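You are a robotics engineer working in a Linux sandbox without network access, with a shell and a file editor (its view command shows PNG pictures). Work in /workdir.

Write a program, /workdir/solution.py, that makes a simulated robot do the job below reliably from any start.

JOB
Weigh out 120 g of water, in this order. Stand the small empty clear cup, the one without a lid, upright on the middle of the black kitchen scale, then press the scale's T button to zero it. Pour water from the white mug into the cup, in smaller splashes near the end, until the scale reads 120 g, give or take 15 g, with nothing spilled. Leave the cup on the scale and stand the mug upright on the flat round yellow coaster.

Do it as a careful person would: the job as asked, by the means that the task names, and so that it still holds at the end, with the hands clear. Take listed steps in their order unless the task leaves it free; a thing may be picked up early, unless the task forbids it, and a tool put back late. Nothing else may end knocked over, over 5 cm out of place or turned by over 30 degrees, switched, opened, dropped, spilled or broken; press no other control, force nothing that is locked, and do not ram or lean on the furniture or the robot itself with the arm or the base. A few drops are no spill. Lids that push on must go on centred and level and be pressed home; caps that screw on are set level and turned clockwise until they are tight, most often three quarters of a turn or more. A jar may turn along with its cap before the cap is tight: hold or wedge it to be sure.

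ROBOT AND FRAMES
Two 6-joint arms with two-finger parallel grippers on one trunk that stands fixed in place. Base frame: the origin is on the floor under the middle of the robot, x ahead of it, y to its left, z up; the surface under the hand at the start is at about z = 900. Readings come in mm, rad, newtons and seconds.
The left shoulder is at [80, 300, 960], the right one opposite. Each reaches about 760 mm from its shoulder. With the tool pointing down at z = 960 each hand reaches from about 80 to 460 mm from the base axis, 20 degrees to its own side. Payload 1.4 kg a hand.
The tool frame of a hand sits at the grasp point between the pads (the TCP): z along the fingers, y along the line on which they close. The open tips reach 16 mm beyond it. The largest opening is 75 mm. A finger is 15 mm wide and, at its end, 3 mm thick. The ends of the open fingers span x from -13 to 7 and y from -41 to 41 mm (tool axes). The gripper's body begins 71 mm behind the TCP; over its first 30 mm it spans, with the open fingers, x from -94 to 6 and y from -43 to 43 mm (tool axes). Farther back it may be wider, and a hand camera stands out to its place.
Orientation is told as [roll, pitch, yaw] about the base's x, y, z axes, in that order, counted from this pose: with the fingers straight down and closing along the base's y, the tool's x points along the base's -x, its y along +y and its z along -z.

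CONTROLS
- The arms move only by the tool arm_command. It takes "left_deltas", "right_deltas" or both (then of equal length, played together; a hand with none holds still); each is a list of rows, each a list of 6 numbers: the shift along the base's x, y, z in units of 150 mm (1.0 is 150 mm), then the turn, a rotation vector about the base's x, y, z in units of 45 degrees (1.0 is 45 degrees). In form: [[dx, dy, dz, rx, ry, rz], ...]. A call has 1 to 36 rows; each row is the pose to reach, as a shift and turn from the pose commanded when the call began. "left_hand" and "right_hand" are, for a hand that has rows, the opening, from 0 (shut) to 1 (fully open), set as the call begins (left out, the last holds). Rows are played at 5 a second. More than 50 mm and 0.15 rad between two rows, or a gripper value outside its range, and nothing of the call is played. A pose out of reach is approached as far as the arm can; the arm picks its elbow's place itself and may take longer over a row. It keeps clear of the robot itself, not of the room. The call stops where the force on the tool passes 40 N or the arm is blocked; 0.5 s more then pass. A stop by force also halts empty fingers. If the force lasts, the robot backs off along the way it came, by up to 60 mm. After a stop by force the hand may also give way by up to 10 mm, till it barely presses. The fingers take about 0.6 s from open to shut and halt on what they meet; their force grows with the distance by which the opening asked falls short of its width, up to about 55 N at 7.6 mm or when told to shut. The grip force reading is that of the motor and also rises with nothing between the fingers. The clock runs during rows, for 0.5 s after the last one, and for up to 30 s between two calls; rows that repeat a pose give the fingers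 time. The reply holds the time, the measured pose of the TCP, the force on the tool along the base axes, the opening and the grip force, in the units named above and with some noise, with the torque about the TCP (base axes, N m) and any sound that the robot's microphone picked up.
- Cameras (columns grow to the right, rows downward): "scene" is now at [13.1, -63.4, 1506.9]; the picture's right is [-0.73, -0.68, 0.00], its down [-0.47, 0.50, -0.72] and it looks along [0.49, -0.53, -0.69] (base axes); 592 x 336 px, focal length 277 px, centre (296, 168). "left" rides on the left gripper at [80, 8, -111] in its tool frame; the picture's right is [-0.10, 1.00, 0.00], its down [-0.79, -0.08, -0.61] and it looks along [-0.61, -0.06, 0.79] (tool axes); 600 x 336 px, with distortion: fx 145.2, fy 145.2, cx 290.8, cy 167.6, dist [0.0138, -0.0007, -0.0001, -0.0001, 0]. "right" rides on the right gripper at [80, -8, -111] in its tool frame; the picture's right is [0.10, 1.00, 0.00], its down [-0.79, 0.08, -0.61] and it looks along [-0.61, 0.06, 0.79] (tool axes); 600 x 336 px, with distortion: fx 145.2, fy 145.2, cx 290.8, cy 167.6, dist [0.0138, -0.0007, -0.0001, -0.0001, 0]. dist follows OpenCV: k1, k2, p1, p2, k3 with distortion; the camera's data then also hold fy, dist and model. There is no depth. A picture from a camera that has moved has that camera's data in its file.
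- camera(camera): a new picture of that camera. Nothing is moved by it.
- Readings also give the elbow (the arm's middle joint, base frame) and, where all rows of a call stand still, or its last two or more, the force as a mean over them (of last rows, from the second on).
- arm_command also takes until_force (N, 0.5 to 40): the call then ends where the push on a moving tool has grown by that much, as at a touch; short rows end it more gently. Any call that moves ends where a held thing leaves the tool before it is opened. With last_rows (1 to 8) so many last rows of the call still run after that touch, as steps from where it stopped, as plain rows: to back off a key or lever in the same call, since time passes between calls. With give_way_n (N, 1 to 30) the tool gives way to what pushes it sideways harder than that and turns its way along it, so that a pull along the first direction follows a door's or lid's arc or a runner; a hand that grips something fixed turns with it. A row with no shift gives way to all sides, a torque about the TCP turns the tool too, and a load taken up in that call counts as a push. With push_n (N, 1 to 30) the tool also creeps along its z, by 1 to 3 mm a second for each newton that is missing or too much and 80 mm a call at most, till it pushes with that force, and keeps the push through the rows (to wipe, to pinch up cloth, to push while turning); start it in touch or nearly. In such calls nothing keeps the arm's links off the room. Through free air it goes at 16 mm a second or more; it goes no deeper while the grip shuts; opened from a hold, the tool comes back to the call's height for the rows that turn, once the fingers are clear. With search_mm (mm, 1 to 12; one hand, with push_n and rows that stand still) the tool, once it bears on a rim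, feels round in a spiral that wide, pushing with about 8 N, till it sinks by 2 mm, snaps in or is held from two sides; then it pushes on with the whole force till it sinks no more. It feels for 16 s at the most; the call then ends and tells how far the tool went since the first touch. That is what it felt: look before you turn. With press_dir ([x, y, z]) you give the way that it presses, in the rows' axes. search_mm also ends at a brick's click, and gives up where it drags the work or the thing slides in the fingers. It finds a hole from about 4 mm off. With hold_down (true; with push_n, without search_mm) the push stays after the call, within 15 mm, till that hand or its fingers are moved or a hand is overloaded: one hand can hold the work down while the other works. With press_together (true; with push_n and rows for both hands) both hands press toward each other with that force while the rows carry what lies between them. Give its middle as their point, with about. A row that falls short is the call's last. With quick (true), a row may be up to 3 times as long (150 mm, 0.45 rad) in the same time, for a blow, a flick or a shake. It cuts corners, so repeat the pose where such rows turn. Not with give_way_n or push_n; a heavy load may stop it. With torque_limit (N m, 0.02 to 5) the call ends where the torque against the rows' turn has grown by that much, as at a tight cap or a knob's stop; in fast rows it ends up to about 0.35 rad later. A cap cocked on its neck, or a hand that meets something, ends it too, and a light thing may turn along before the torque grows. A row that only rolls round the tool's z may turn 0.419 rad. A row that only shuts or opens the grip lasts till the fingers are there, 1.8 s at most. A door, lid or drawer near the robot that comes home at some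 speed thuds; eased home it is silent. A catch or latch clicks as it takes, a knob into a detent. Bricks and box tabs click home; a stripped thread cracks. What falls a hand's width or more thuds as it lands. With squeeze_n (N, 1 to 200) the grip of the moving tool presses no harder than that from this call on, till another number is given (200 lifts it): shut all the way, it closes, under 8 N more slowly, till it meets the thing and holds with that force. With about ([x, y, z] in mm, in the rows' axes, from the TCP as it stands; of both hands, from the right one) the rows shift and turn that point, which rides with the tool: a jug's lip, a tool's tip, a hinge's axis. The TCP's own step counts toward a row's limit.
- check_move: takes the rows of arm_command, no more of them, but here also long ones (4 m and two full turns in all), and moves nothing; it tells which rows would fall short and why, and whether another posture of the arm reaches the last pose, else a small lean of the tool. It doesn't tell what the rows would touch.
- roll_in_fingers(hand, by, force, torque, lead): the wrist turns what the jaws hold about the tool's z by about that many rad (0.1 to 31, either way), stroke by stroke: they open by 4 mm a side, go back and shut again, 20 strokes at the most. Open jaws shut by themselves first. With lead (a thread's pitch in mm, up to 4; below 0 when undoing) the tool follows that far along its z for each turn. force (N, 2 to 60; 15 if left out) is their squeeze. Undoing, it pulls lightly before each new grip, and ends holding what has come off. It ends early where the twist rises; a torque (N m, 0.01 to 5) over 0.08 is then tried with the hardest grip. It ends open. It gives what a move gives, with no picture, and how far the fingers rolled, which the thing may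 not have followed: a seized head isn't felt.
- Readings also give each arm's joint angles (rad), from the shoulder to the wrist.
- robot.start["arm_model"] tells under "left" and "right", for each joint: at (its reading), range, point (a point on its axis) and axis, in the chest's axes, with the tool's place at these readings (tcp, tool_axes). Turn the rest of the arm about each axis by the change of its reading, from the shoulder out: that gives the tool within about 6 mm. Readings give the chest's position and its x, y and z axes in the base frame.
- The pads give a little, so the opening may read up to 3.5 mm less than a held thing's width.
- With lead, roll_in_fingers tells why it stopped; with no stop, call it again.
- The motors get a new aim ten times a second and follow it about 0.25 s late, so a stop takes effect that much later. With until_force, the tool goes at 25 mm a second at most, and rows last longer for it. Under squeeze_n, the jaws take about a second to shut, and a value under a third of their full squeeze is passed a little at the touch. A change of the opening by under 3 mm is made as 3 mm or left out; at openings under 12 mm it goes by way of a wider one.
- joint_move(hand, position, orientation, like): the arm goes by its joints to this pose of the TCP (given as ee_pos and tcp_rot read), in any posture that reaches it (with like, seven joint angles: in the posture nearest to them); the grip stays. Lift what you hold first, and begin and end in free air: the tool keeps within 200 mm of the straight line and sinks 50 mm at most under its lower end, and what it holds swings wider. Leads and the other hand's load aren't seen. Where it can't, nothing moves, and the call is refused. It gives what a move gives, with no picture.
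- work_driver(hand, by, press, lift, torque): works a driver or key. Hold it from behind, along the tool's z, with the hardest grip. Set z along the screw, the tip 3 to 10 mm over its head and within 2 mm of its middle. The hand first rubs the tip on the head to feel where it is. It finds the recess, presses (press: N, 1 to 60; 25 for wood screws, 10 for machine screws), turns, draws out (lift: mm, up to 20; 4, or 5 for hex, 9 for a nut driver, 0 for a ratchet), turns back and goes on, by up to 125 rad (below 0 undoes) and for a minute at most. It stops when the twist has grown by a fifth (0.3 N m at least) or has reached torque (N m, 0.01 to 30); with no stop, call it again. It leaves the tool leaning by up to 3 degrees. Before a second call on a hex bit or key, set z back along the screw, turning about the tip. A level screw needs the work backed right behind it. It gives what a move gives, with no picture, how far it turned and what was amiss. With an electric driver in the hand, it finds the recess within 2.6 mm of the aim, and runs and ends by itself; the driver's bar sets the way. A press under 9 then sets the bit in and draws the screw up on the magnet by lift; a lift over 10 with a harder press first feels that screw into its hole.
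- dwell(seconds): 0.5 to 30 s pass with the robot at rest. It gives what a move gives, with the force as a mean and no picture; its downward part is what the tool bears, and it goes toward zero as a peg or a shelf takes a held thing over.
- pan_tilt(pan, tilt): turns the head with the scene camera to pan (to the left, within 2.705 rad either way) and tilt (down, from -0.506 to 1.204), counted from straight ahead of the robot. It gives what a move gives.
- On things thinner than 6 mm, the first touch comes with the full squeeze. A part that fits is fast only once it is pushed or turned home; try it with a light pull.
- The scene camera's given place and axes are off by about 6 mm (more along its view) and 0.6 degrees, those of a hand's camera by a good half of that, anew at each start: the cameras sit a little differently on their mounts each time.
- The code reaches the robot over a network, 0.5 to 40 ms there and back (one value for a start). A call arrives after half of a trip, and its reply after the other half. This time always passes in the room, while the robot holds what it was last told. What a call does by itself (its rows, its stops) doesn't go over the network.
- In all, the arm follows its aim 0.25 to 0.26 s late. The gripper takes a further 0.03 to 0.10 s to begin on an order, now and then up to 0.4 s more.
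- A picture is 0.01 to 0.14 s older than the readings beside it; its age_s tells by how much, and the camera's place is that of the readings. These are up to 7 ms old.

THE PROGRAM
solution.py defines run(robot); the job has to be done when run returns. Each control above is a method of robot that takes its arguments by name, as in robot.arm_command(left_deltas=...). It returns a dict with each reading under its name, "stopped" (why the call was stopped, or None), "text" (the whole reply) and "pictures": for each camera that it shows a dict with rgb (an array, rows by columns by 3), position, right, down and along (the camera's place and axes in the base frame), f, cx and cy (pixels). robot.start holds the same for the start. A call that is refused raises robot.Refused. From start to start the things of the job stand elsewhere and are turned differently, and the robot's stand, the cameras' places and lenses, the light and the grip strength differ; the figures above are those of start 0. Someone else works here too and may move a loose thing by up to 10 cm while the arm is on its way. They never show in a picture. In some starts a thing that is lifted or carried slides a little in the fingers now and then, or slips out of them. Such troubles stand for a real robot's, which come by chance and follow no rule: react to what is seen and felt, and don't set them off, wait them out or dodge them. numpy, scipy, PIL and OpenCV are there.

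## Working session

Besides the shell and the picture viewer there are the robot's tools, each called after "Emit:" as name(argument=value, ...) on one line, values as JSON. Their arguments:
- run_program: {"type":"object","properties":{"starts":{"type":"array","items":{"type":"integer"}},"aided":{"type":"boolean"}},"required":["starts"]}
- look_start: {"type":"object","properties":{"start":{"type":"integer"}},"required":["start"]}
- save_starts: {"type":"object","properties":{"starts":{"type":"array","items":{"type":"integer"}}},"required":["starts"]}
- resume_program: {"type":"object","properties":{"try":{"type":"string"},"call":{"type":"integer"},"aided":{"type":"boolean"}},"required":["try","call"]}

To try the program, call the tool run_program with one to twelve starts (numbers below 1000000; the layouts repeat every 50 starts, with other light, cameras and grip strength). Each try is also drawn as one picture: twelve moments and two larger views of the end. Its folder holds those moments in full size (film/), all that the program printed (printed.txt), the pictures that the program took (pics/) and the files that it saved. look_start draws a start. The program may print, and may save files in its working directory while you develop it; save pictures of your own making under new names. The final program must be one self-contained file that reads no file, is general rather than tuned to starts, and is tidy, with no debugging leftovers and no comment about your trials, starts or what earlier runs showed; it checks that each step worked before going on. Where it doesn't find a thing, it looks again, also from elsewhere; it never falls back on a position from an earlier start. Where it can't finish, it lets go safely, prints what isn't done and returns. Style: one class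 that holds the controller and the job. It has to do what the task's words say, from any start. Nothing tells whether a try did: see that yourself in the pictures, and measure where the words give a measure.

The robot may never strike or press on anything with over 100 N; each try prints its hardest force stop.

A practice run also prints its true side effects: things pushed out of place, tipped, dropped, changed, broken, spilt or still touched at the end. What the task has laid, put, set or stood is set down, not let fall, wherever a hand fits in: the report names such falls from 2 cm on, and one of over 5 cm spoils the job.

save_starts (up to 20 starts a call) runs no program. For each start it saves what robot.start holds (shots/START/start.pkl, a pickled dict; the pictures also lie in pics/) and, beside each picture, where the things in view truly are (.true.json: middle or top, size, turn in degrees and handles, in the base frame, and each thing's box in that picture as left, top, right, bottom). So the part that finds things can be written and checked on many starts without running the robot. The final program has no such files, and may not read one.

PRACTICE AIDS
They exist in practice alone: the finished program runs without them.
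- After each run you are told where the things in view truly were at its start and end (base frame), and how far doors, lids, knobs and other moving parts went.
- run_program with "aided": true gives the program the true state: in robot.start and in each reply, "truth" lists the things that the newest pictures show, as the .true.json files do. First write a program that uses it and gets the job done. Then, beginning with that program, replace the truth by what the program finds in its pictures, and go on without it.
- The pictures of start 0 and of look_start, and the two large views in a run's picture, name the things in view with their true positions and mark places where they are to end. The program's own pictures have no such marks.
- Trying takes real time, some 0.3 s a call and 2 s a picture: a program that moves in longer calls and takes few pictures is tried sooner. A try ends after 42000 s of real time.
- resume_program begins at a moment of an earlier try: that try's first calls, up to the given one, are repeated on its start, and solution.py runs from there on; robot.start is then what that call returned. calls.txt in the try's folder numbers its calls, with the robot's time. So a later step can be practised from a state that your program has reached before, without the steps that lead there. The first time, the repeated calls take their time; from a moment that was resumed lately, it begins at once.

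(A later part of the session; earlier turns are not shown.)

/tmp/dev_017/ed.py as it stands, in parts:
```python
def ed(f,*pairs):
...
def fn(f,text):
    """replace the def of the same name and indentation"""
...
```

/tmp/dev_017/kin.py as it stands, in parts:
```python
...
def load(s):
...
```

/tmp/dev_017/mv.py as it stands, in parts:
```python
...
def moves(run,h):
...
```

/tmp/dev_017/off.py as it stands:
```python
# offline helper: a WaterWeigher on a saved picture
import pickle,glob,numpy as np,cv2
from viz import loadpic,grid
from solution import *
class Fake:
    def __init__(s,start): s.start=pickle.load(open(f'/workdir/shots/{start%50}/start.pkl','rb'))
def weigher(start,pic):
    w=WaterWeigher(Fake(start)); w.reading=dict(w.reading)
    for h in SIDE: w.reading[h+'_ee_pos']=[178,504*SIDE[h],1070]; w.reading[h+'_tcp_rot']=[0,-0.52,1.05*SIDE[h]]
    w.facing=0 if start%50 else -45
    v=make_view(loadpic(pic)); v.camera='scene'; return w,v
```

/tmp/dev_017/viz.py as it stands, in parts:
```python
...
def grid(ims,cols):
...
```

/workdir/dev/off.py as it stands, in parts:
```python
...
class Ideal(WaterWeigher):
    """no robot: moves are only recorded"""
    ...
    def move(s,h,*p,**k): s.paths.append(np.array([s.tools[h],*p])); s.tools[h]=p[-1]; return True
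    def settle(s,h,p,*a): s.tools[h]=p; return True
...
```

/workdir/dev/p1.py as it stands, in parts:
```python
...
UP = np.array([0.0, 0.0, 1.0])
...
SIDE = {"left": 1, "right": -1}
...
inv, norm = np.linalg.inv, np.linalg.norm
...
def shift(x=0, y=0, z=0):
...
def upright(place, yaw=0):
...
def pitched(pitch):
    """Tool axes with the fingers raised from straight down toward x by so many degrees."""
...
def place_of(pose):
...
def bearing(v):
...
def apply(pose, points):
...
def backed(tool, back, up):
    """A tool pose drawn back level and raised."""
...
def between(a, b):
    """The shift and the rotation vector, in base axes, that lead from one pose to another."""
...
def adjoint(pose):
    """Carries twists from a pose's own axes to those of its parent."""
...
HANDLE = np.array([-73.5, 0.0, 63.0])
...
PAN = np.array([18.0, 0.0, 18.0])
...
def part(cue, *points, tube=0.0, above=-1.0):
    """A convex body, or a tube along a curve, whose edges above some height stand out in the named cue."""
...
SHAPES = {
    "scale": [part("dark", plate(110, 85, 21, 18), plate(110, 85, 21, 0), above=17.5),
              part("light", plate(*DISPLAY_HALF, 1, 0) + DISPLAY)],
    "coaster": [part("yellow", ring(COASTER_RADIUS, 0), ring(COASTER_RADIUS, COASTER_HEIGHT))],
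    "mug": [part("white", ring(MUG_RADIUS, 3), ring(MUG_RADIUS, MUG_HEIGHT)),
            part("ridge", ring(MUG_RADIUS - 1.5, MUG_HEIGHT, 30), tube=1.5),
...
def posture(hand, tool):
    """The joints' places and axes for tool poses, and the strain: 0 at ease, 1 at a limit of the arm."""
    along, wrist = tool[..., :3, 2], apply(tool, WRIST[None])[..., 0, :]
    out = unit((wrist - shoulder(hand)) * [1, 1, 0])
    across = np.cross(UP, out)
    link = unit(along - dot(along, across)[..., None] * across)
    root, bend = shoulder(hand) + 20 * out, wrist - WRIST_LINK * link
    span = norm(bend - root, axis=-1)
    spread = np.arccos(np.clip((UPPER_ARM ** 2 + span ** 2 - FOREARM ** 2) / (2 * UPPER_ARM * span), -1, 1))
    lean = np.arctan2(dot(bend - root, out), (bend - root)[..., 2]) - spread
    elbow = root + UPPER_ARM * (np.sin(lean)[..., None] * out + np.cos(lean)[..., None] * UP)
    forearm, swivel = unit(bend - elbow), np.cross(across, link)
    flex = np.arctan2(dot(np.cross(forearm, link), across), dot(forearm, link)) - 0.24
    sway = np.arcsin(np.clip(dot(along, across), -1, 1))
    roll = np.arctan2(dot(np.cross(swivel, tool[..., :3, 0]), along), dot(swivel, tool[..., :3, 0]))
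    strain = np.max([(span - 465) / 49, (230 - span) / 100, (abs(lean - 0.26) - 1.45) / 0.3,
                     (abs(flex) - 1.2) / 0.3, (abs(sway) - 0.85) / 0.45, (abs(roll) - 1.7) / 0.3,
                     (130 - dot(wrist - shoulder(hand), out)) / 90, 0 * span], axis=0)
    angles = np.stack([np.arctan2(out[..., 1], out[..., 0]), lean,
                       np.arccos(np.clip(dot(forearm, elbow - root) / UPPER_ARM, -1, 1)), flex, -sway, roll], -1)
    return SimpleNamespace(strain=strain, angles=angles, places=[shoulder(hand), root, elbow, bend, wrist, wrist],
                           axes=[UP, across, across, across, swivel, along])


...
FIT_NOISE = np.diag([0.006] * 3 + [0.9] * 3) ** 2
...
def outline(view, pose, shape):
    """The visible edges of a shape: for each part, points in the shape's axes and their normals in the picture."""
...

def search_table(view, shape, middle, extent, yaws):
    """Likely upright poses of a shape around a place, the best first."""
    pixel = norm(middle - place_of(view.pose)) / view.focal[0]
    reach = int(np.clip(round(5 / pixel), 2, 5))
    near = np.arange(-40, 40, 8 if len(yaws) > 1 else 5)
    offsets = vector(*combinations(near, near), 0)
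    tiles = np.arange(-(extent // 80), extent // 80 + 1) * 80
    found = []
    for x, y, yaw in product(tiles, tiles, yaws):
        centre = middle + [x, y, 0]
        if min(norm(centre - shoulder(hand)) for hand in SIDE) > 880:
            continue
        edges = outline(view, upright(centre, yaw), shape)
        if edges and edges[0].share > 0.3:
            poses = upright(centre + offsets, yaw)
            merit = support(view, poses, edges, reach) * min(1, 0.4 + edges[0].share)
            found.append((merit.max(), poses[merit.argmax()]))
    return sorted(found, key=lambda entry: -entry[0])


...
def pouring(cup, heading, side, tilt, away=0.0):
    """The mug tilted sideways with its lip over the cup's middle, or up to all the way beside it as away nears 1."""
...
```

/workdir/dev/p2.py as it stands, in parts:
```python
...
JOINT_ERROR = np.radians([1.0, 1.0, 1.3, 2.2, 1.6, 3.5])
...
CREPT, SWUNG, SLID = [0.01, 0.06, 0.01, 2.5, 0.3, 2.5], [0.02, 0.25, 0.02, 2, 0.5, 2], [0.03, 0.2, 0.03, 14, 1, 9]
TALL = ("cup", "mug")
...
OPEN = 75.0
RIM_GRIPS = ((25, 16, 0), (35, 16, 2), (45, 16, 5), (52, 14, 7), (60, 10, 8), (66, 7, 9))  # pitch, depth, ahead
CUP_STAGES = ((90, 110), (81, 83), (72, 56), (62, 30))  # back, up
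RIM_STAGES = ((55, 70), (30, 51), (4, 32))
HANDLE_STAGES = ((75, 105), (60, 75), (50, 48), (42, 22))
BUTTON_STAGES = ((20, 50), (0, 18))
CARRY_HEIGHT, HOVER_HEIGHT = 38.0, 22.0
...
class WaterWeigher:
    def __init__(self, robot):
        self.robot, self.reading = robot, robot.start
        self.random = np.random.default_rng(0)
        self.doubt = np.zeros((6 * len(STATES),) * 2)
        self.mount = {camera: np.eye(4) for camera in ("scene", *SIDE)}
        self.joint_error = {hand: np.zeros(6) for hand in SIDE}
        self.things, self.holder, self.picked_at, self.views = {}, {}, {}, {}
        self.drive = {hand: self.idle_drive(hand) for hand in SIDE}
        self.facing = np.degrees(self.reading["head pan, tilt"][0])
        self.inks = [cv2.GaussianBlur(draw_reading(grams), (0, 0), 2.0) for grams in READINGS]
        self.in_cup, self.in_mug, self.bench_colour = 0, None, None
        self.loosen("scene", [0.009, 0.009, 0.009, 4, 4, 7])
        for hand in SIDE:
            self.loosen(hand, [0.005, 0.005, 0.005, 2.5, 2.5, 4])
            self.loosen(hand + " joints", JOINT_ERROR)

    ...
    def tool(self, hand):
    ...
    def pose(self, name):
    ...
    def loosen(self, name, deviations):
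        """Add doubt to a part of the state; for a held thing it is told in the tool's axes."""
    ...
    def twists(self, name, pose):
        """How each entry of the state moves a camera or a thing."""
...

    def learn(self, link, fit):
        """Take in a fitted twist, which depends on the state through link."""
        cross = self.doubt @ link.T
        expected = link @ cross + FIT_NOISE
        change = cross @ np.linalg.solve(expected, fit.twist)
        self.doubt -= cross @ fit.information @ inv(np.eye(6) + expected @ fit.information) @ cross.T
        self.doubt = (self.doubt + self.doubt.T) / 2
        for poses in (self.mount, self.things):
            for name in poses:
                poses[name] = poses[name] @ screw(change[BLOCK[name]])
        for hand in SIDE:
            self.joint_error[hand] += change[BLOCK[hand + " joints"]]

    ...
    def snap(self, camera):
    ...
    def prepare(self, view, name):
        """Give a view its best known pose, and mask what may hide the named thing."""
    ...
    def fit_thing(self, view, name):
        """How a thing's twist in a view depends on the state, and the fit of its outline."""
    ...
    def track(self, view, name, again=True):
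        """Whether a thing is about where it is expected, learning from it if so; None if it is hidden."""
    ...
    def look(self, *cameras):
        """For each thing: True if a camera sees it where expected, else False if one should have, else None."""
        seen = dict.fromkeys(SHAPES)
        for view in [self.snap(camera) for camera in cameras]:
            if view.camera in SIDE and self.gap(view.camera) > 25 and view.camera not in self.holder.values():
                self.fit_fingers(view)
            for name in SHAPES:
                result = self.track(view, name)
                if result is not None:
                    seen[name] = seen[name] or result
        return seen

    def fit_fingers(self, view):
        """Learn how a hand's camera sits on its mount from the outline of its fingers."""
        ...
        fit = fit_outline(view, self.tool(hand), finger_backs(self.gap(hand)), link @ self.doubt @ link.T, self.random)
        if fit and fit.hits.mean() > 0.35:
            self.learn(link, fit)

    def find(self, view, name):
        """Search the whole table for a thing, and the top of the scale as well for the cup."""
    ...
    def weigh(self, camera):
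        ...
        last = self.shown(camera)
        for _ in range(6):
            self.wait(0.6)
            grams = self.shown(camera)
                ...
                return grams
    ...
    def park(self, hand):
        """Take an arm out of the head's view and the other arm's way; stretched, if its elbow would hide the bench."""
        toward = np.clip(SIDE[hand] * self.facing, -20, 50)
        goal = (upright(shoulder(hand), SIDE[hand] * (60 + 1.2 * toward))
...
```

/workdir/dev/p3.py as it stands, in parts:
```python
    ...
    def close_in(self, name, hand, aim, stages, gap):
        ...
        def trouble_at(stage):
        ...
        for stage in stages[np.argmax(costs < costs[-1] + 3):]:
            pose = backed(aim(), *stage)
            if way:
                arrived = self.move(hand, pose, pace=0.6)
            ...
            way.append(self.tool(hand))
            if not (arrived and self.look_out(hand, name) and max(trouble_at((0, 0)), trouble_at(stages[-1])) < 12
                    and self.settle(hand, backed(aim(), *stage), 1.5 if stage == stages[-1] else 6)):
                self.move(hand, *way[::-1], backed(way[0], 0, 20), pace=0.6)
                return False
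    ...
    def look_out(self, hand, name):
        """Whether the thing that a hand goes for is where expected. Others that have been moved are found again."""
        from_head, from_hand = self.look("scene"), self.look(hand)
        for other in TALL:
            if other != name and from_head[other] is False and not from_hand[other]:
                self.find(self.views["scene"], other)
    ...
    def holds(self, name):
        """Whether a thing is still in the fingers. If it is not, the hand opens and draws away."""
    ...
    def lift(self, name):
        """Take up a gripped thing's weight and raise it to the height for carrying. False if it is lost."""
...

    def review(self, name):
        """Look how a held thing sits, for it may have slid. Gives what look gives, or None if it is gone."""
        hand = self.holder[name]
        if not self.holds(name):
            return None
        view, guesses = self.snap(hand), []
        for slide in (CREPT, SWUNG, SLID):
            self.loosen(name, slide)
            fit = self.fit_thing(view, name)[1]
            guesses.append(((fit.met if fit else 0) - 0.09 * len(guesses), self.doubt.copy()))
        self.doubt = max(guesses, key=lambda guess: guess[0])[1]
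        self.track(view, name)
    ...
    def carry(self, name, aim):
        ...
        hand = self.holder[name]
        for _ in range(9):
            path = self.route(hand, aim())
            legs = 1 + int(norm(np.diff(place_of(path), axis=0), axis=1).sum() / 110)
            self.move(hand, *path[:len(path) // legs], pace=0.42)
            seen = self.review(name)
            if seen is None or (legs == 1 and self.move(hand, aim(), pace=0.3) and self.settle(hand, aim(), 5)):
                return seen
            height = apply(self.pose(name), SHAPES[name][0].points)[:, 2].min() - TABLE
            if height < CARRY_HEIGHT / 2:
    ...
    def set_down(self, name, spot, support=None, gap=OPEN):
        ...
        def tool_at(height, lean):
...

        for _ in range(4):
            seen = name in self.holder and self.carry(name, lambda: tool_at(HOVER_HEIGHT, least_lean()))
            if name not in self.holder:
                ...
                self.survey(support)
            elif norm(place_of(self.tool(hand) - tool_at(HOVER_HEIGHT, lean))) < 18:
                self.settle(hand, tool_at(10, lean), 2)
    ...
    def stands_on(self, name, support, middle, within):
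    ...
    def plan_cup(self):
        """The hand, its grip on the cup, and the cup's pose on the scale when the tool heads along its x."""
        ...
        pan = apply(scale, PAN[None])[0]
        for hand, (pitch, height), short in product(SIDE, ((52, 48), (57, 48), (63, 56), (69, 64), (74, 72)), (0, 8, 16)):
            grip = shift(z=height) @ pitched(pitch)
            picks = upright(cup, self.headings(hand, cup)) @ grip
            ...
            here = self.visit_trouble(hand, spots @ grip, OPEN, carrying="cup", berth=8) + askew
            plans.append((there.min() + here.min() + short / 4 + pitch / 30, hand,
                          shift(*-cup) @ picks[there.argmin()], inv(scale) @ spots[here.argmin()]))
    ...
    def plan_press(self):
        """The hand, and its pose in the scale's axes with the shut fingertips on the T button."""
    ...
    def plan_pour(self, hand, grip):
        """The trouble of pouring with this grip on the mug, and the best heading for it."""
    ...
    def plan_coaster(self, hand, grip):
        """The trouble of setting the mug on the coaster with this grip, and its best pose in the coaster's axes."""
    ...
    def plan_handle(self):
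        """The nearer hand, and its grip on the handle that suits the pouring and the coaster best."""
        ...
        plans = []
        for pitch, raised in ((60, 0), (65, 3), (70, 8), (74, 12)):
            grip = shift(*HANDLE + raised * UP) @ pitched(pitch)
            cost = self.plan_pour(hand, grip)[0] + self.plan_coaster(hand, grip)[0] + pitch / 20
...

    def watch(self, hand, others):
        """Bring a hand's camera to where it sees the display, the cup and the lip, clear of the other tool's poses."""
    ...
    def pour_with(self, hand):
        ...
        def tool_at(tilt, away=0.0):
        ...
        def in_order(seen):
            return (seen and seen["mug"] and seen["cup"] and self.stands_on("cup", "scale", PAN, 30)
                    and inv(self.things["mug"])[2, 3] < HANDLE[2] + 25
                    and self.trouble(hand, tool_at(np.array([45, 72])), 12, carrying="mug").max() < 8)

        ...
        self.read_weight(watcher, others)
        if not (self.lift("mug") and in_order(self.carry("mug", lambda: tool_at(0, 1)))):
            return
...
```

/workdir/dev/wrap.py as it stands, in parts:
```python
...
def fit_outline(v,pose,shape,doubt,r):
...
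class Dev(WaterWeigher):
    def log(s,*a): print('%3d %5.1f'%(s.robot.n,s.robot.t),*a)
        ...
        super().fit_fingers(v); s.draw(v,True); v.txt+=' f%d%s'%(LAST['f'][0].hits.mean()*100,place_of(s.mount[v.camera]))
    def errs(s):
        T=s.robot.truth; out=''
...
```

```bash
cd /workdir && grep -v '^$' runs/022_start142/printed.txt | awk '$1+0>=28 || /^!!/' | cut -c1-170 | head -44
```

```text
 29  38.2   settle True right 4 [-0.4  0.2  1.5] [-0.1 -0.3  0.3]
 36  49.0 !!short right [ 2.6  1.9 50.1] [ 1.9 -2.4  0.2]
 36  49.0   settle False right 6 [ 3.8  2.9 49.8] [ 1.9 -2.4  0.2]
 37  52.1 pick ['cup', 'right', 75.0, 67.0, 8] -> False gap 75.0 cup[-1  1  0] mug[-1 -1  0] yaw+0
 37  52.1  travel right [ 175. -505. 1070.] az -60 pitch 29 strain 0.00
 39  59.5 survey ['scale', 'cup'] -> None  sc+100/0 co+100/0 mu+73/0 cu+94/0 cup[-1  1  0] mug[-1 -1  0] yaw+0
 40  59.5  travel right [ 564.  113. 1082.] az 39 pitch 74 strain 0.16
 44  69.2   look S co+100/0 mu?43/0 cu+91/0 |R f44[-1.   1.4 -0.9] cu+55/0   E  cup[-1  2  0] mug[-1 -1  0] yaw+0
 49  73.0   look S co+100/0 mu+60/0 cu+87/0 |R f44[-1.   1.5 -1. ] sc+100/2 cu+63/0   E  cup[-1  1  0] mug[-1 -1  0] yaw+0
 53  75.8   look S sc+80/0 co+100/0 mu+70/0 cu+88/0 |R f46[-0.9  1.6 -1.2] sc+100/0 cu+75/2   E  cup[-1  1  0] mug[-1 -1  0] yaw+0
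 56  77.4   look S sc+80/0 co+100/0 mu+73/0 cu+80/0 |R f43[-0.9  1.6 -1.3] sc+91/0 cu+63/0   E  cup[-1  1  0] mug[-1 -1  0] yaw+0
 62  86.2   settle False right 3 [  0.8   1.2 -11.2] [-0.3  0.3  0.1]
 63  89.5 pick ['cup', 'right', 75.0, 67.0, 8] -> False gap 75.0 cup[-1  1  0] mug[-1 -1  0] yaw+0
 63  89.5  travel right [ 175. -505. 1070.] az -60 pitch 29 strain 0.00
 66  98.9 survey ['scale', 'cup'] -> None  sc+100/0 co+100/0 mu+76/0 cu+92/0 cup[-1  1  0] mug[-1 -1  0] yaw+0
 67  98.9  travel right [ 564.  113. 1082.] az 39 pitch 74 strain 0.15
 71 108.0   look S co+100/0 mu+53/0 cu+97/0 |R f43[-0.9  1.7 -1.3] cu+63/0   E  cup[-1  1  0] mug[-1 -1  0] yaw-1
 76 111.9   look S co+100/0 mu+61/0 cu+93/0 |R f44[-0.9  1.7 -1.3] sc+100/2 cu+55/0   E  cup[-1  1  0] mug[-1 -1  0] yaw-1
 80 114.7   look S sc+82/0 co+100/0 mu+71/0 cu+96/0 |R f44[-0.9  1.8 -1.4] sc+100/0 cu+86/3   E  cup[-1  1  0] mug[-1 -1  0] yaw+0
 84 117.4   look S sc+83/0 co+100/0 mu+73/0 cu+80/0 |R f44[-0.9  1.9 -1.5] sc+91/0 cu+75/0   E  cup[-1  0  0] mug[-1 -1  0] yaw+0
 88 122.1   settle True right 4 [-1.4  0.3  1.9] [ 0.  -0.  -0.1]
 93 131.2 pick ['cup', 'right', 75.0, 67.0, 8] -> True gap 66.9 cup[0 1 0] (-3 52 71) tilt 0.0/0 mug[-1 -1  0] yaw+0
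 94 132.2 !!short right [ 3.1  0.9 68.7] [ 2.5 -3.   0.1]
 98 132.2   look R sc-35/10 cu+52/0 |S sc+97/0 co+100/0 mu+75/0 |L f64[ 1.2 -0.9 -0.4]   E  cup[ -5  -2 -31] (-3 50 71) tilt 4.0/0 mug[-1 -1  0] yaw+0
 98 132.2  carry cup [733. -31. 990.] az 22 pitch 71 strain 0.98
 99 134.9 !!short right [ -4.5  -2.2 -49.4] [-3.2  4.7 -0.3]
103 134.9   look R sc+77/0 cu+58/0 |S sc+100/0 co+100/0 mu+72/0 |L f63[ 1.3 -0.9 -0.4]   E  cup[-3 -7 -3] (0 50 70) tilt 4.0/3 mug[-1 -1  0] yaw+0
108 138.1   look R sc-7/1 ~ cu+54/0 |S co+100/0 mu?46/0 |L f64[ 1.3 -1.  -0.4]   E  cup[ 0 -5 37] (-3 42 75) tilt 1.9/0 mug[-1 -1  0] yaw+0
113 140.2   look R sc+86/6 cu+62/0 |S sc+100/0 co+100/0 mu?33/0 |L f63[ 1.3 -1.  -0.4]   E  cup[ -7 -10   1] (-2 44 77) tilt 6.7/3 mug[-1 -1  0] yaw+0
!!STOP 115 stopped in row 3 (right hand): the force on the tool passed its limit at 40 N (the readings are from after the stop); the commanded pose is now the measured on
115 142.5 !!short right [ 22.3 -21.6  35.5] [ 1.1 -1.9 -2.3]
115 142.5   settle False right 1 [ 23.4 -21.   34.8] [ 1.  -1.9 -2.3]
!!STOP 116 stopped in row 4 (right hand): the force on the tool passed its limit at 40 N (the readings are from after the stop); the commanded pose is now the measured on
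116 143.7 !!short right [ 0.7 -0.5 24.7] [ 0.3 -0.4  0. ]
!!STOP 117 stopped in row 3 (right hand): the force on the tool passed its limit at 40 N (the readings are from after the stop); the commanded pose is now the measured on
117 144.7 !!short right [ 23.3 -20.5  36.1] [ 1.2 -2.1 -2.3]
121 144.7   look R sc-6/8 mu?13/0 cu+65/0 |S sc+100/0 co+100/0 mu+71/0 |L f63[ 1.3 -1.  -0.3]   E  cup[-14 -14  -3] (5 38 62) tilt 3.6/0 mug[-1 -1  0] yaw+0
!!STOP 122 stopped in row 3 (right hand): the force on the tool passed its limit at 40 N (the readings are from after the stop); the commanded pose is now the measured on
122 146.2 !!short right [ 25.2 -20.2  38.8] [-1.4  2.2 -2.1]
!!STOP 123 stopped in row 4 (right hand): the force on the tool passed its limit at 40 N (the readings are from after the stop); the commanded pose is now the measured on
123 147.8 !!short right [ 2.6  0.8 15.7] [ 0.1 -0.4 -0.1]
!!STOP 124 stopped in row 3 (right hand): the arm was blocked; the commanded pose is now the measured one
124 149.2 !!short right [ 29.9 -16.4  13.3] [-1.6  2.6 -2. ]
128 149.2   look R sc-57/12 mu?25/0 cu+51/0 |S sc+100/0 co+100/0 mu+93/0 |L f63[ 1.3 -1.  -0.3]   E  cup[-13 -12   9] (4 37 62) tilt 3.8/0 mug[-1 -2  0] yaw+0
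```

```bash
cd /workdir && ./py - <<'E'
import pickle,numpy as np
np.set_printoptions(precision=1,suppress=True,linewidth=220)
M=pickle.load(open('/workdir/runs/022_start142/moves.pkl','rb'))
for n,kw,r,h in M[1:]:
    if 29<=n<=37 or 58<=n<=62 or 92<=n<=115: d=np.array(kw['right_deltas'])[-1]; print(n,d[:3]*150,d[3:]*45,r['right_ee_pos'],np.round(r['right_joint angles'],2).tolist(),r['right_elbow'][2],r['right_ft_force'])
E
grep -v '^$' runs/022_start146/printed.txt | awk '($1+0>=62 && $1+0<112) || ($1+0>165 && $1+0<215)' | grep -v -E 'shown|travel right \[ 17|survey' | cut -c1-200
```

```text
29 [ 2.7  2.6 15.5] [ 1.5 -1.7 -0.2] [581.9, 143.8, 1018.7] [0.7, 0.8, 0.0, 1.13, -0.14, 1.54, -0.07] 1144.1 [3.9, 2.8, -2.8]
30 [ 45.7  39.1 -43.6] [-1.   1.2  0. ] [628.3, 183.1, 1014.1] [0.7, 1.24, 0.0, 0.37, 0.14, 1.54, -0.07] 1046.0 [-7.6, -6.0, 0.5]
31 [ -0.6   0.3 -21.3] [-2.1  1.4  0.8] [625.3, 181.8, 951.1] [0.7, 1.35, 0.0, 0.28, 0.24, 1.53, -0.08] 1018.1 [-1.7, -1.5, 0.1]
32 [ 3.2  0.9 43.2] [ 3.2 -3.8 -0.5] [628.6, 185.0, 988.1] [0.7, 1.34, 0.0, 0.23, 0.22, 1.53, -0.08] 1019.9 [0.5, 0.1, -3.7]
33 [ 0.2 -2.6 -4.2] [-0.2  1.1 -0.4] [629.0, 182.7, 1024.6] [0.7, 1.24, 0.0, 0.33, 0.15, 1.53, -0.08] 1045.0 [-4.7, -3.8, 0.9]
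34 [ -1.8   1.7 -33.6] [-2.4  2.8  0.5] [626.3, 181.7, 964.9] [0.7, 1.35, 0.0, 0.24, 0.25, 1.53, -0.08] 1018.0 [0.6, 1.2, -1.0]
35 [ 1.7  1.8 30.9] [ 2.1 -3.2  0.1] [626.4, 182.4, 962.0] [0.7, 1.36, 0.0, 0.23, 0.25, 1.53, -0.08] 1015.0 [1.4, 1.2, -3.5]
36 [ -2.2  -0.4 -26.7] [-0.3  0.3  0. ] [625.4, 181.4, 940.3] [0.7, 1.25, 0.0, 0.55, 0.04, 1.54, -0.08] 1043.9 [7.6, 7.0, -0.3]
37 [-69.8 -58.  116.6] [ 0.3 -0.3 -0. ] [556.9, 126.5, 1057.2] [0.7, 0.66, 0.0, 1.19, -0.02, 1.53, -0.08] 1168.9 [1.4, 0.5, -1.9]
58 [ 0.2 -5.5 -3.4] [-0.8  1.  -0.1] [582.2, 143.6, 1021.1] [0.7, 0.8, 0.0, 1.13, -0.14, 1.53, -0.08] 1144.2 [2.6, 2.1, 0.9]
59 [ 47.8  40.3 -29.5] [ 0.2 -0.2 -0. ] [627.3, 180.7, 967.7] [0.7, 1.32, 0.0, 0.3, 0.22, 1.53, -0.08] 1025.1 [-1.2, -0.7, -0.7]
60 [ 0.2  3.8 33.7] [ 2.7 -3.  -0.1] [628.8, 183.9, 997.0] [0.7, 1.33, 0.0, 0.22, 0.22, 1.53, -0.08] 1023.0 [0.1, -0.6, -4.6]
61 [-0.2 -1.4 -8.8] [-0.4  1.1 -0.2] [629.1, 183.4, 1029.9] [0.7, 1.24, 0.0, 0.32, 0.15, 1.53, -0.08] 1045.0 [-5.9, -4.4, 1.4]
62 [ 1.2  0.1 29. ] [-0.6  0.7 -0. ] [627.3, 181.5, 1002.4] [0.7, 1.28, 0.0, 0.3, 0.21, 1.53, -0.08] 1036.0 [0.0, -1.1, -1.6]
92 [ -2.   -1.9 -39.5] [-3.1  3.7  0.5] [627.5, 181.7, 990.9] [0.7, 1.28, 0.0, 0.34, 0.18, 1.53, -0.07] 1037.0 [-5.8, -6.1, -0.2]
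93 [0. 0. 0.] [0. 0. 0.] [625.3, 180.9, 971.7] [0.7, 1.29, 0.0, 0.35, 0.2, 1.53, -0.07] 1033.8 [-7.2, -5.8, 0.5]
94 [-2.7 -2.7 36.2] [-0.4  1.2  0.2] [621.7, 179.6, 941.0] [0.7, 1.35, 0.0, 0.28, 0.27, 1.53, -0.07] 1017.0 [-1.3, -2.1, -1.4]
99 [ 45.6 -63.5  26.7] [ 1.2 -1.4 -5.8] [670.3, 120.0, 1013.1] [0.6, 1.28, 0.0, 0.24, 0.26, 1.52, -0.07] 1035.1 [0.0, 0.8, -0.1]
104 [ 36.7 -69.8   4.2] [-1.6  1.2 -6.3] [705.1, 50.8, 1029.8] [0.49, 1.2, 0.0, 0.33, 0.25, 1.53, -0.08] 1054.8 [-5.6, -3.0, -1.6]
109 [ 30.6 -65.7 -12.4] [-0.4  3.1 -5.5] [721.9, 14.7, 1022.8] [0.44, 1.2, 0.0, 0.36, 0.26, 1.53, -0.08] 1057.1 [-1.7, 0.4, 0.5]
114 [ 2.1  6.8 26.8] [ 0.5 -1.6  0.3] [717.5, 13.2, 998.5] [0.44, 1.2, 0.0, 0.38, 0.29, 1.53, -0.08] 1055.0 [-18.8, -8.6, -6.0]
115 [ 22.9 -23.9  23.3] [ 0.9 -1.2 -2.3] [719.1, 11.9, 988.6] [0.44, 1.21, 0.0, 0.39, 0.28, 1.52, -0.08] 1051.7 [8.9, 3.8, 1.5]
 64  66.4 let_go cup ([599.0, 84.0, 962.0], 2, [917.0, 1006.0]) [0.0, 0.4, 1.9]
 67  71.4 set_down ['cup', 'scale'] -> True 
 67  71.4  travel left [ 182.  501. 1070.] az 58 pitch 29 strain 0.00
 69  76.7  travel left [ 459.   47. 1047.] az -32 pitch 45 strain 0.00
 73  83.7   look S co+100/0 mu+89/0 |L sc+100/1 co+69/0 mu+70/1 cu+75/0   E  cup[2 0 0] mug[-5 -2  0] yaw-1
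 73  83.7  travel left [465.  44. 987.] az -32 pitch 27 strain 0.00
 77  86.9   look S co+100/0 mu+86/0 |L sc+100/1 co+78/0 mu+64/1 cu+75/0   E  cup[2 0 0] mug[-5 -2  0] yaw-1
 80  88.6   look S co+100/0 mu+88/0 |L sc+100/0 co+83/0 mu+77/0 cu+56/0   E  cup[2 0 0] mug[-5 -3  0] yaw-1
 89 100.5  travel left [ 182.  501. 1070.] az 58 pitch 29 strain 0.00
 90 106.9 tare [] -> None 
 93 106.9  travel right [ 395. -169. 1068.] az -19 pitch 60 strain 0.00
 97 112.0   look S sc+100/0 co+100/0 cu+86/0 |R f38[1.  0.8 0.9] sc+75/0 co-17/0 mu-26/2 cu-30/0   E  cup[2 0 0] mug[-4 -2  0] yaw-1
 98 113.5 pick ['mug', 'right', 50, 10.5, 200] -> False gap 50.0 cup[2 0 0] mug[-4 -2  0] yaw-1
101 117.7  travel right [ 396. -169. 1068.] az -19 pitch 60 strain 0.00
105 123.1   look S sc+100/0 co+100/0 cu+81/0 |R f42[0.9 1.1 0.1] sc+77/0 co-17/0 mu-50/16 cu-24/0   E  cup[2 0 0] mug[-4 -2  0] yaw-1
106 124.6 pick ['mug', 'right', 50, 10.5, 200] -> False gap 50.0 cup[2 0 0] mug[-4 -2  0] yaw-1
109 128.8  travel right [ 396. -169. 1068.] az -19 pitch 60 strain 0.00
167 193.1    trail 18 [-2.4 -1.6 -8.4] [-1.3  1.5  0.2]
174 196.4   look R sc-33/6 co+80/2 ~ mu-29/1 cu-35/1 |S sc+91/0 mu?16/3 ~ cu+56/2 |L sc-52/0 co-0/0 mu-27/8 cu+47/0   E  cup[ 1 -1 -1] mug[29 17 48] (-92 56 76) tilt 39.4/69
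175 201.5    trail 20 [-10.8  11.8 -24.1] [0.3 4.6 0.1]
178 203.3 read_weight ['left'] -> 134 
178 203.3  carry mug [ 604. -118.  996.] az 13 pitch 70 strain 0.00
179 207.3    trail 14 [ -4.2  -0.2 -15.4] [-1.2  2.5 -1.9]
183 207.3   look R sc-7/0 co-21/0 ~ mu-26/0 cu+43/9 |S sc+100/0 ~ co-0/0 mu-38/1 ~ cu-49/4 |L sc+62/0 co-5/0 mu-30/3 cu+50/0   E  cup[ 11 -10  -1] mug[ 50 -27  44] (-93 56 76) tilt 2.0/70 yaw-64
186 211.8   settle False right 2 [ -7.1   0.4 -20.7] [-0.5  0.7 -0.1]
187 214.2    trail 8 [ -7.4  -2.9 -20.3] [-0.7  0.8 -0.7]
191 214.2   look R sc-12/0 co-19/0 ~ mu-33/0 cu+52/0 |S sc+100/0 co?4/0 mu-47/1 ~ cu+66/2 |L sc+60/0 co-0/0 mu-25/2 cu+41/0   E  cup[ 1  3 -1] mug[ 51 -22  42] (-93 56 76) tilt 5.1/74 yaw-67
194 218.5   settle False right 2 [ -8.7  -3.5 -19.2] [-0.4  0.4 -0.3]
195 220.6    trail 8 [ -9.5  -4.4 -18.9] [-0.2  0.2 -0.2]
199 220.6   look R sc-12/0 co-28/0 ~ mu-21/0 cu-21/1 |S sc+100/0 ~ co-11/0 mu-29/5 cu+54/0 |L sc+64/0 co-0/0 mu-29/2 cu-37/0   E  cup[ 1  4 -1] mug[ 52 -22  42] (-93 56 76) tilt 5.7/76 yaw-70
202 224.9   settle False right 2 [ -5.   -2.7 -18.8] [-0.5  1.  -0.1]
203 227.1    trail 8 [ -4.8  -2.1 -18.5] [-0.2  0.7  0.2]
207 227.1   look R sc-12/0 co-28/0 ~ mu-28/2 cu-29/1 |S sc+100/0 co?0/0 mu+52/2 cu+52/0 |L sc+64/0 co?4/0 mu-27/6 cu+43/0   E  cup[ 1  4 -1] mug[ 48 -19 -24] (-121 60 115) tilt 43.8/76
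208 231.8    trail 18 [ 6.3  1.1 -2.7] [ 0.2 -2.2  0. ]
209 232.9  carry mug [ 421. -177.  998.] az -27 pitch 114 strain 4.56
210 235.8    trail 12 [1.9 0.1 9.2] [-1.9 -2.4 -0.7]
214 235.8   look R sc?25/0 ~ mu-31/9 cu+55/10 |S sc+100/0 co+76/0 mu+51/4 cu+58/0 |L sc+90/0 co+57/0 mu-5/0 cu-38/0   E  cup[ 2  3 -1] mug[ 31 -11 -39] (-118 74 131) tilt 27.8/46
```

```bash
cd /workdir; grep -v '^$' runs/022_start146/printed.txt | awk '($1+0>=3 && $1+0<62)' | grep -E '\|R' | sed 's/look.*|R/R/' | cut -c1-100; grep cpu runs/022_start1{46,47,24}/printed.txt; ls runs/022_start146 | grep -E '^o0.*right' | tr '\n' ' '; ./py - <<'E'
import cv2,glob
from viz import grid
f=sorted(glob.glob('/workdir/runs/022_start146/o0*right*'))
cv2.imwrite('/tmp/m.png',grid([cv2.resize(cv2.imread(x),None,fx=.65,fy=.65,interpolation=cv2.INTER_AREA) for x in (f[-2],f[-1],'/workdir/runs/022_start146/o129_right.jpg','/workdir/runs/022_start146/o139_right.jpg')],2))
E
```

```text
 44  50.9   R f38[1.  1.  0.4] mu+57/2   E  cup[1 4 0] (1 48 53) tilt 2.7/1 mug[-4 -1  0] yaw-2
 49  53.7   R f39[1.1 0.8 0.8] mu+56/0   E  cup[1 5 0] (1 48 53) tilt 2.3/1 mug[-4 -1  0] yaw-2
 54  56.8   R f42[1.1 0.7 1. ] mu+60/0   E  cup[-2  6  1] (2 48 52) tilt 1.0/1 mug[-4 -2  0] yaw-2
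 59  60.1   R f40[1.1 0.8 0.9] mu+56/0   E  cup[-2  3  0] (2 48 52) tilt 0.2/2 mug[-4 -2  0] yaw-2
runs/022_start146/printed.txt:cpu 49 {'left': array([ 0. , -0.5,  0.6,  1. ,  0.8, -0.1]), 'right': array([ 0.6, -3.3,  5.2, -4.9, -1.7,  2.2])}
runs/022_start147/printed.txt:cpu 28 {'left': array([-0.7, -1.1,  1. , -1.1, -1.3, -1.8]), 'right': array([ 0.1, -2.9,  2. , -2.1, -1.7, -3.1])}
runs/022_start124/printed.txt:cpu 25 {'left': array([-0.1, -2.1,  2.1, -4.1,  0. , -5.2]), 'right': array([-0.2, -0.8,  1.6, -3.5,  0.2, -0. ])}
o006_right.jpg o044_right.jpg o049_right.jpg o054_right.jpg o059_right.jpg o097_right.jpg 
```

View /tmp/m.png

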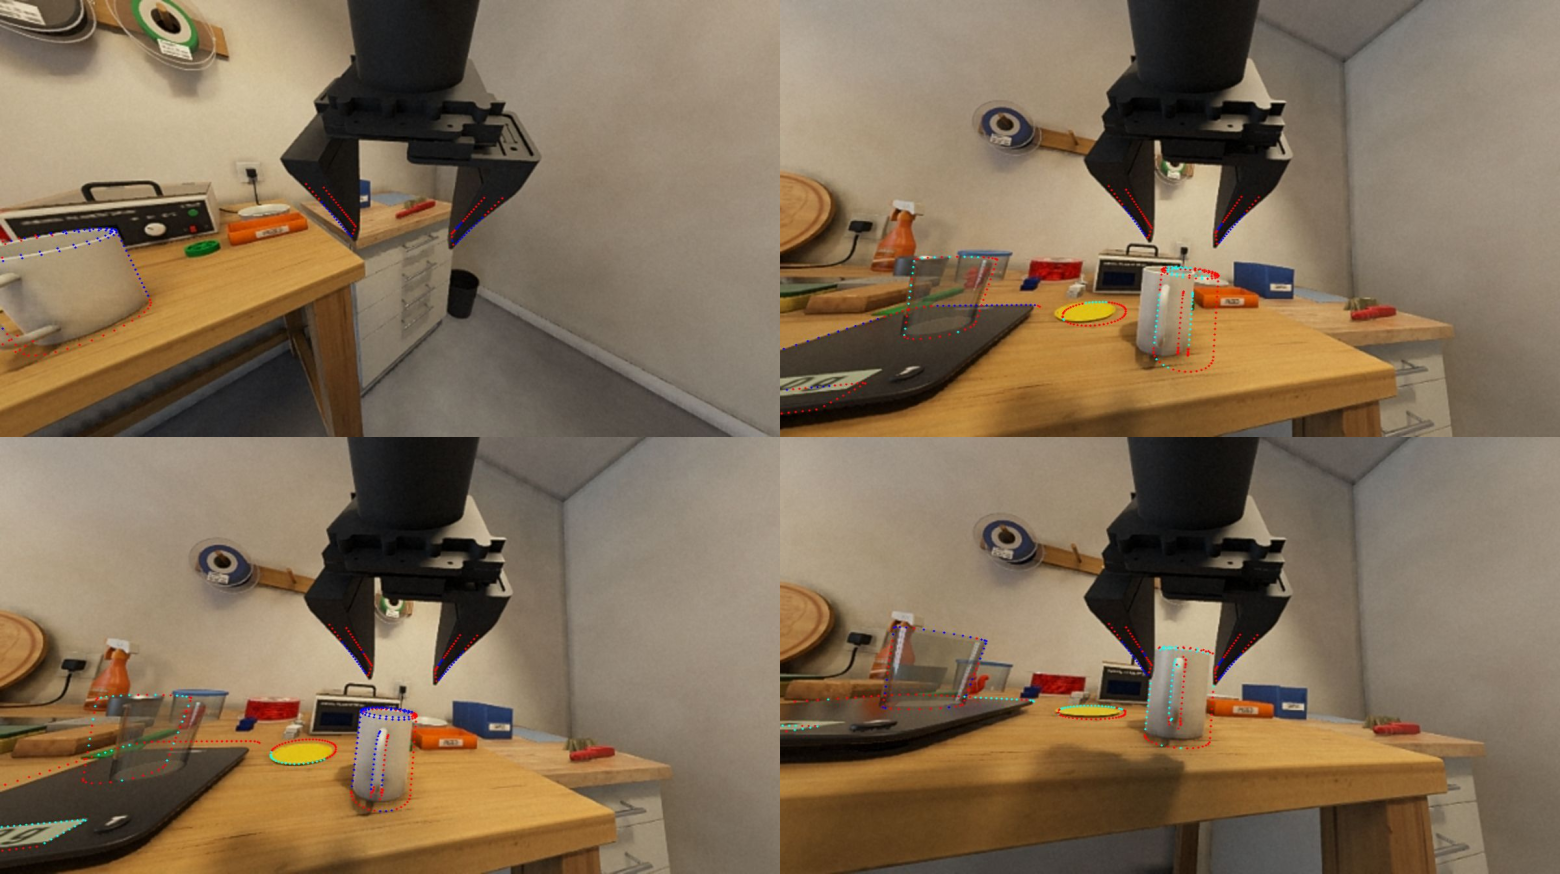

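```bash
cd /workdir && cp dev/p?.py bak/ && ./py - <<'E'
from ed import *
ed('p1','(span - 465) / 49','(span - 460) / 48')
ed('p2','''                self.fit_fingers(view)
            for name in SHAPES:
''','''                self.fit_fingers(view)
            if view.camera in SIDE:
                self.orient(view)
            for name in SHAPES:
''',
'''    def fit_fingers(self, view):''','''    def least_doubt(self, name, steps, score):
        """Loosen a part of the state by steps, as far as that clearly raises a score."""
        guesses = []
        for deviations in steps:
            self.loosen(name, deviations)
            guesses.append((score() - 0.09 * len(guesses), self.doubt.copy()))
        self.doubt = max(guesses, key=lambda guess: guess[0])[1]

    def orient(self, view):
        """Get a hand's camera roughly right from all that stands in its view, since one outline alone can mislead."""
        joints, scale = view.camera + " joints", self.pose("scale")
        self.prepare(view, None if "mug" in self.holder else "mug")
        parts = [part(piece.cue, apply(inv(scale) @ self.pose(name), piece.points), above=piece.above)
                 for name in ("mug", "scale", "coaster") if name not in self.holder
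                 for piece in SHAPES[name] if not piece.tube]
        shape = [edge.part for edge in outline(view, scale, parts) if edge.share > 0.4]
        link = -adjoint(inv(scale)) @ self.twists(view.camera, view.pose)

        def fit_all():
            return fit_outline(view, scale, shape, link @ self.doubt @ link.T + 4 * FIT_NOISE, self.random)

        if len(shape) > 1:
            self.least_doubt(joints, (0 * JOINT_ERROR, JOINT_ERROR), lambda: share_met(fit_all()))
            fit, doubt = fit_all(), self.doubt.copy()
            if share_met(fit) > 0.55:
                self.learn(link, fit, 5 * FIT_NOISE)
                self.doubt += 0.25 * (doubt - self.doubt)

    def fit_fingers(self, view):''',
'''    def learn(self, link, fit):''','''    def learn(self, link, fit, noise=FIT_NOISE):''',
'''link @ cross + FIT_NOISE''','''link @ cross + noise''',
'''        if fit and fit.hits.mean() > 0.35:''','''        if share_met(fit) > 0.35:''',
'''self.in_cup, self.in_mug, self.bench_colour = 0, None, None''','''self.in_cup, self.in_mug, self.bench_colour, self.watchers = 0, None, None, set()''',
'''        toward = np.clip(SIDE''','''        self.watchers.discard(hand)
        toward = np.clip(SIDE''',
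'''CUP_STAGES =''','''HANDLE_GRIPS = ((60, 0), (65, 3), (70, 8), (74, 12))  # pitch, height over the handle's middle
BITE = 10.0  # how far the grasp point goes past the handle's bar
CUP_STAGES =''',
'((75, 105), (60, 75), (50, 48), (42, 22))','((85, 105), (70, 75), (60, 48), (52, 22))')
ed('p1','''def search_table(''','''def share_met(fit):
    return fit.hits.mean() if fit else 0.0


def search_table(''')
fn('p3','''
    def review(self, name):
        """Look how a held thing sits, for it may have slid. Gives what look gives, or None if it is gone."""
        hand = self.holder[name]
        if not self.holds(name):
            return None
        view = self.snap(hand)
        self.least_doubt(name, (CREPT, SWUNG, SLID), lambda: share_met(self.fit_thing(view, name)[1]))
        self.track(view, name)
        return self.look(hand, "scene", *self.watchers)
''')
fn('p3','''
    def look_out(self, hand, name, close=False):
        """Whether the thing that a hand goes for is where expected; from close by, the hand itself has to see it.

        Other things that have been moved are found again.
        """
        from_head, from_hand = self.look("scene"), self.look(hand)
        for other in TALL:
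            if other != name and from_head[other] is False and not from_hand[other]:
                self.find(self.views["scene"], other)
        return from_hand[name] or (from_head[name] and not close)
''')
ed('p3','''            if not (arrived and self.look_out(hand, name) and max(trouble_at((0, 0)), trouble_at(stages[-1])) < 12
                    and self.settle(hand, backed(aim(), *stage), 1.5 if stage == stages[-1] else 6)):
''','''            if not (arrived and self.look_out(hand, name, last) and max(map(trouble_at, ((0, 0), stages[-1]))) < 12
                    and self.settle(hand, backed(aim(), *stage), 1.5 if last else 6)):
''',
'''            pose = backed(aim(), *stage)
            if way:''','''            pose, last = backed(aim(), *stage), stage == stages[-1]
            if way:''',
'''            self.move(hand, *path[:len(path) // legs], pace=0.42)
            seen = self.review(name)
            if seen is None or (legs == 1 and self.move(hand, aim(), pace=0.3) and self.settle(hand, aim(), 5)):
                return seen
''','''            moved = self.move(hand, *path[:len(path) // legs], pace=0.42)
            seen = self.review(name)
            if not (moved and seen):
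                break
            if legs == 1 and self.move(hand, aim(), pace=0.3) and self.settle(hand, aim(), 5):
                return seen
''',
'''        for _ in range(9):
            path = ''','''        for _ in range(6):
            path = ''',
'''        for _ in range(4):
            seen = name in''','''        for last in (False, False, False, True):
            seen = name in''',
'''tool_at(HOVER_HEIGHT, lean))) < 18:''','''tool_at(HOVER_HEIGHT, lean))) < 18 or (last and not support):''',
'''        self.look(hand)

    def read_weight''','''        self.watchers.add(hand)
        self.look(hand)

    def read_weight''',
'''        for pitch, raised in ((60, 0), (65, 3), (70, 8), (74, 12)):
            grip = shift(*HANDLE + raised * UP) @ pitched(pitch)''','''        for pitch, raised in HANDLE_GRIPS:
            grip = shift(*HANDLE + (BITE, 0, raised)) @ pitched(pitch)''',
'''                    and inv(self.things["mug"])[2, 3] < HANDLE[2] + 25
''','',
'''            return (seen and seen["mug"] and seen["cup"] and self.stands_on("cup", "scale", PAN, 30)
''','''            return (seen and seen["mug"] and seen["cup"] and self.grip_is_firm()
                    and self.stands_on("cup", "scale", PAN, 30)
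''',
'''if not (self.lift("mug") and in_order(''','''if not (self.lift("mug") and self.grip_is_firm() and in_order(''',
'''    def watch(self''','''    def grip_is_firm(self):
        """Whether the handle still sits well between the pads."""
        bite, _, raised = place_of(inv(self.things["mug"])) - HANDLE
        return bite > -3 and raised < 25

    def watch(self''',
'''        for hand, (pitch, height), short in product(SIDE, ((52, 48), (57, 48), (63, 56), (69, 64), (74, 72)), (0, 8, 16)):
            grip = shift(z=height) @ pitched(pitch)''','''        for hand, (pitch, height, back), short in product(SIDE, CUP_GRIPS, (0, 8, 16)):
            grip = shift(-back, 0, height) @ pitched(pitch)''',
'''short / 4 + pitch / 30, hand,''','''(short + back) / 4 + pitch / 30, hand,''')
ed('p2','''RIM_GRIPS =''','''CUP_GRIPS = ((52, 48, 0), (57, 48, 0), (63, 56, 0), (69, 64, 0), (74, 72, 0), (74, 72, 8))  # pitch, height, back
RIM_GRIPS =''')
ed('wrap','''    def errs(s):''','''    def orient(s,v):
        a=s.tool(v.camera); LAST['f']=None,None; super().orient(v); d,r=between(a,s.tool(v.camera))
        if LAST['f'][0]: v.txt+=' o%d:%.0f/%.1f'%(100*share_met(LAST['f'][0]),norm(d),np.degrees(norm(r)))
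    def least_doubt(s,n,steps,score):
        sc=[]
        def g(): sc.append(score()); return sc[-1]
        super().least_doubt(n,steps,g)
        if np.argmax(sc-0.09*np.arange(len(sc))): s.log('  LOOSE',n,np.round(sc,2).tolist())
    def errs(s):''')
E
./build final
./py - <<'E'
from off import *
for L in (42,43,29,40,17,34,39,0):
    w=Ideal(L); h,g,spot=w.plan_cup(); P=shift(*place_of(w.pose('cup')))@g
    loc=inv(upright(place_of(w.pose('cup')),bearing(g[:3,2])))@P; S=w.pose('scale')@spot
    e=lambda h,P:'%.2f'%posture(h,P).angles[...,2].min()
    print(L,h,place_of(loc),place_of(spot),'elbow pick',e(h,P),'place',e(h,S@loc),end=' ')
    w.things['cup']=S; h,p=w.plan_press(); print('T',e(h,w.pose('scale')@p),end=' ')
    h,g=w.plan_handle(); hd=w.plan_pour(h,g)[1]; c=w.plan_coaster(h,g)[1]
    print(place_of(g),'pour',e(h,pouring(place_of(S),hd,-SIDE[h],np.array([0,45,72]),np.array([1,0,0]))@g),'coaster',e(h,w.pose('coaster')@c@g),norm(c[:2,3]).round())
E
```

```text
1484 solution.py
42 left [-8. -0. 72.] [ 3.4  6.6 18. ] elbow pick 1.63 place 0.29 T 0.87 [-63.5   0.   71. ] pour 0.54 coaster 0.64 0.0
43 left [-0.  0. 56.] [18.  0. 18.] elbow pick 1.93 place 0.76 T 1.01 [-63.5   0.   63. ] pour 1.04 coaster 0.97 0.0
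29 left [ 0.  0. 48.] [18.  0. 18.] elbow pick 1.86 place 0.94 T 0.91 [-63.5   0.   66. ] pour 0.81 coaster 0.96 0.0
40 left [ 0.  0. 48.] [18.  0. 18.] elbow pick 1.52 place 0.94 T 0.91 [-63.5   0.   66. ] pour 0.81 coaster 0.87 0.0
17 left [ 0.  0. 56.] [18.  0. 18.] elbow pick 2.00 place 0.90 T 0.99 [-63.5   0.   63. ] pour 1.41 coaster 1.34 0.0
34 left [ 0.  0. 56.] [18.  0. 18.] elbow pick 2.03 place 0.90 T 0.91 [-63.5   0.   63. ] pour 1.41 coaster 1.41 0.0
39 left [ 0.  0. 48.] [18.  0. 18.] elbow pick 1.89 place 0.98 T 1.00 [-63.5   0.   63. ] pour 1.16 coaster 1.90 0.0
0 right [ 0.  0. 48.] [18.  0. 18.] elbow pick 1.33 place 1.84 T 1.73 [-63.5   0.   63. ] pour 2.05 coaster 2.18 0.0
```

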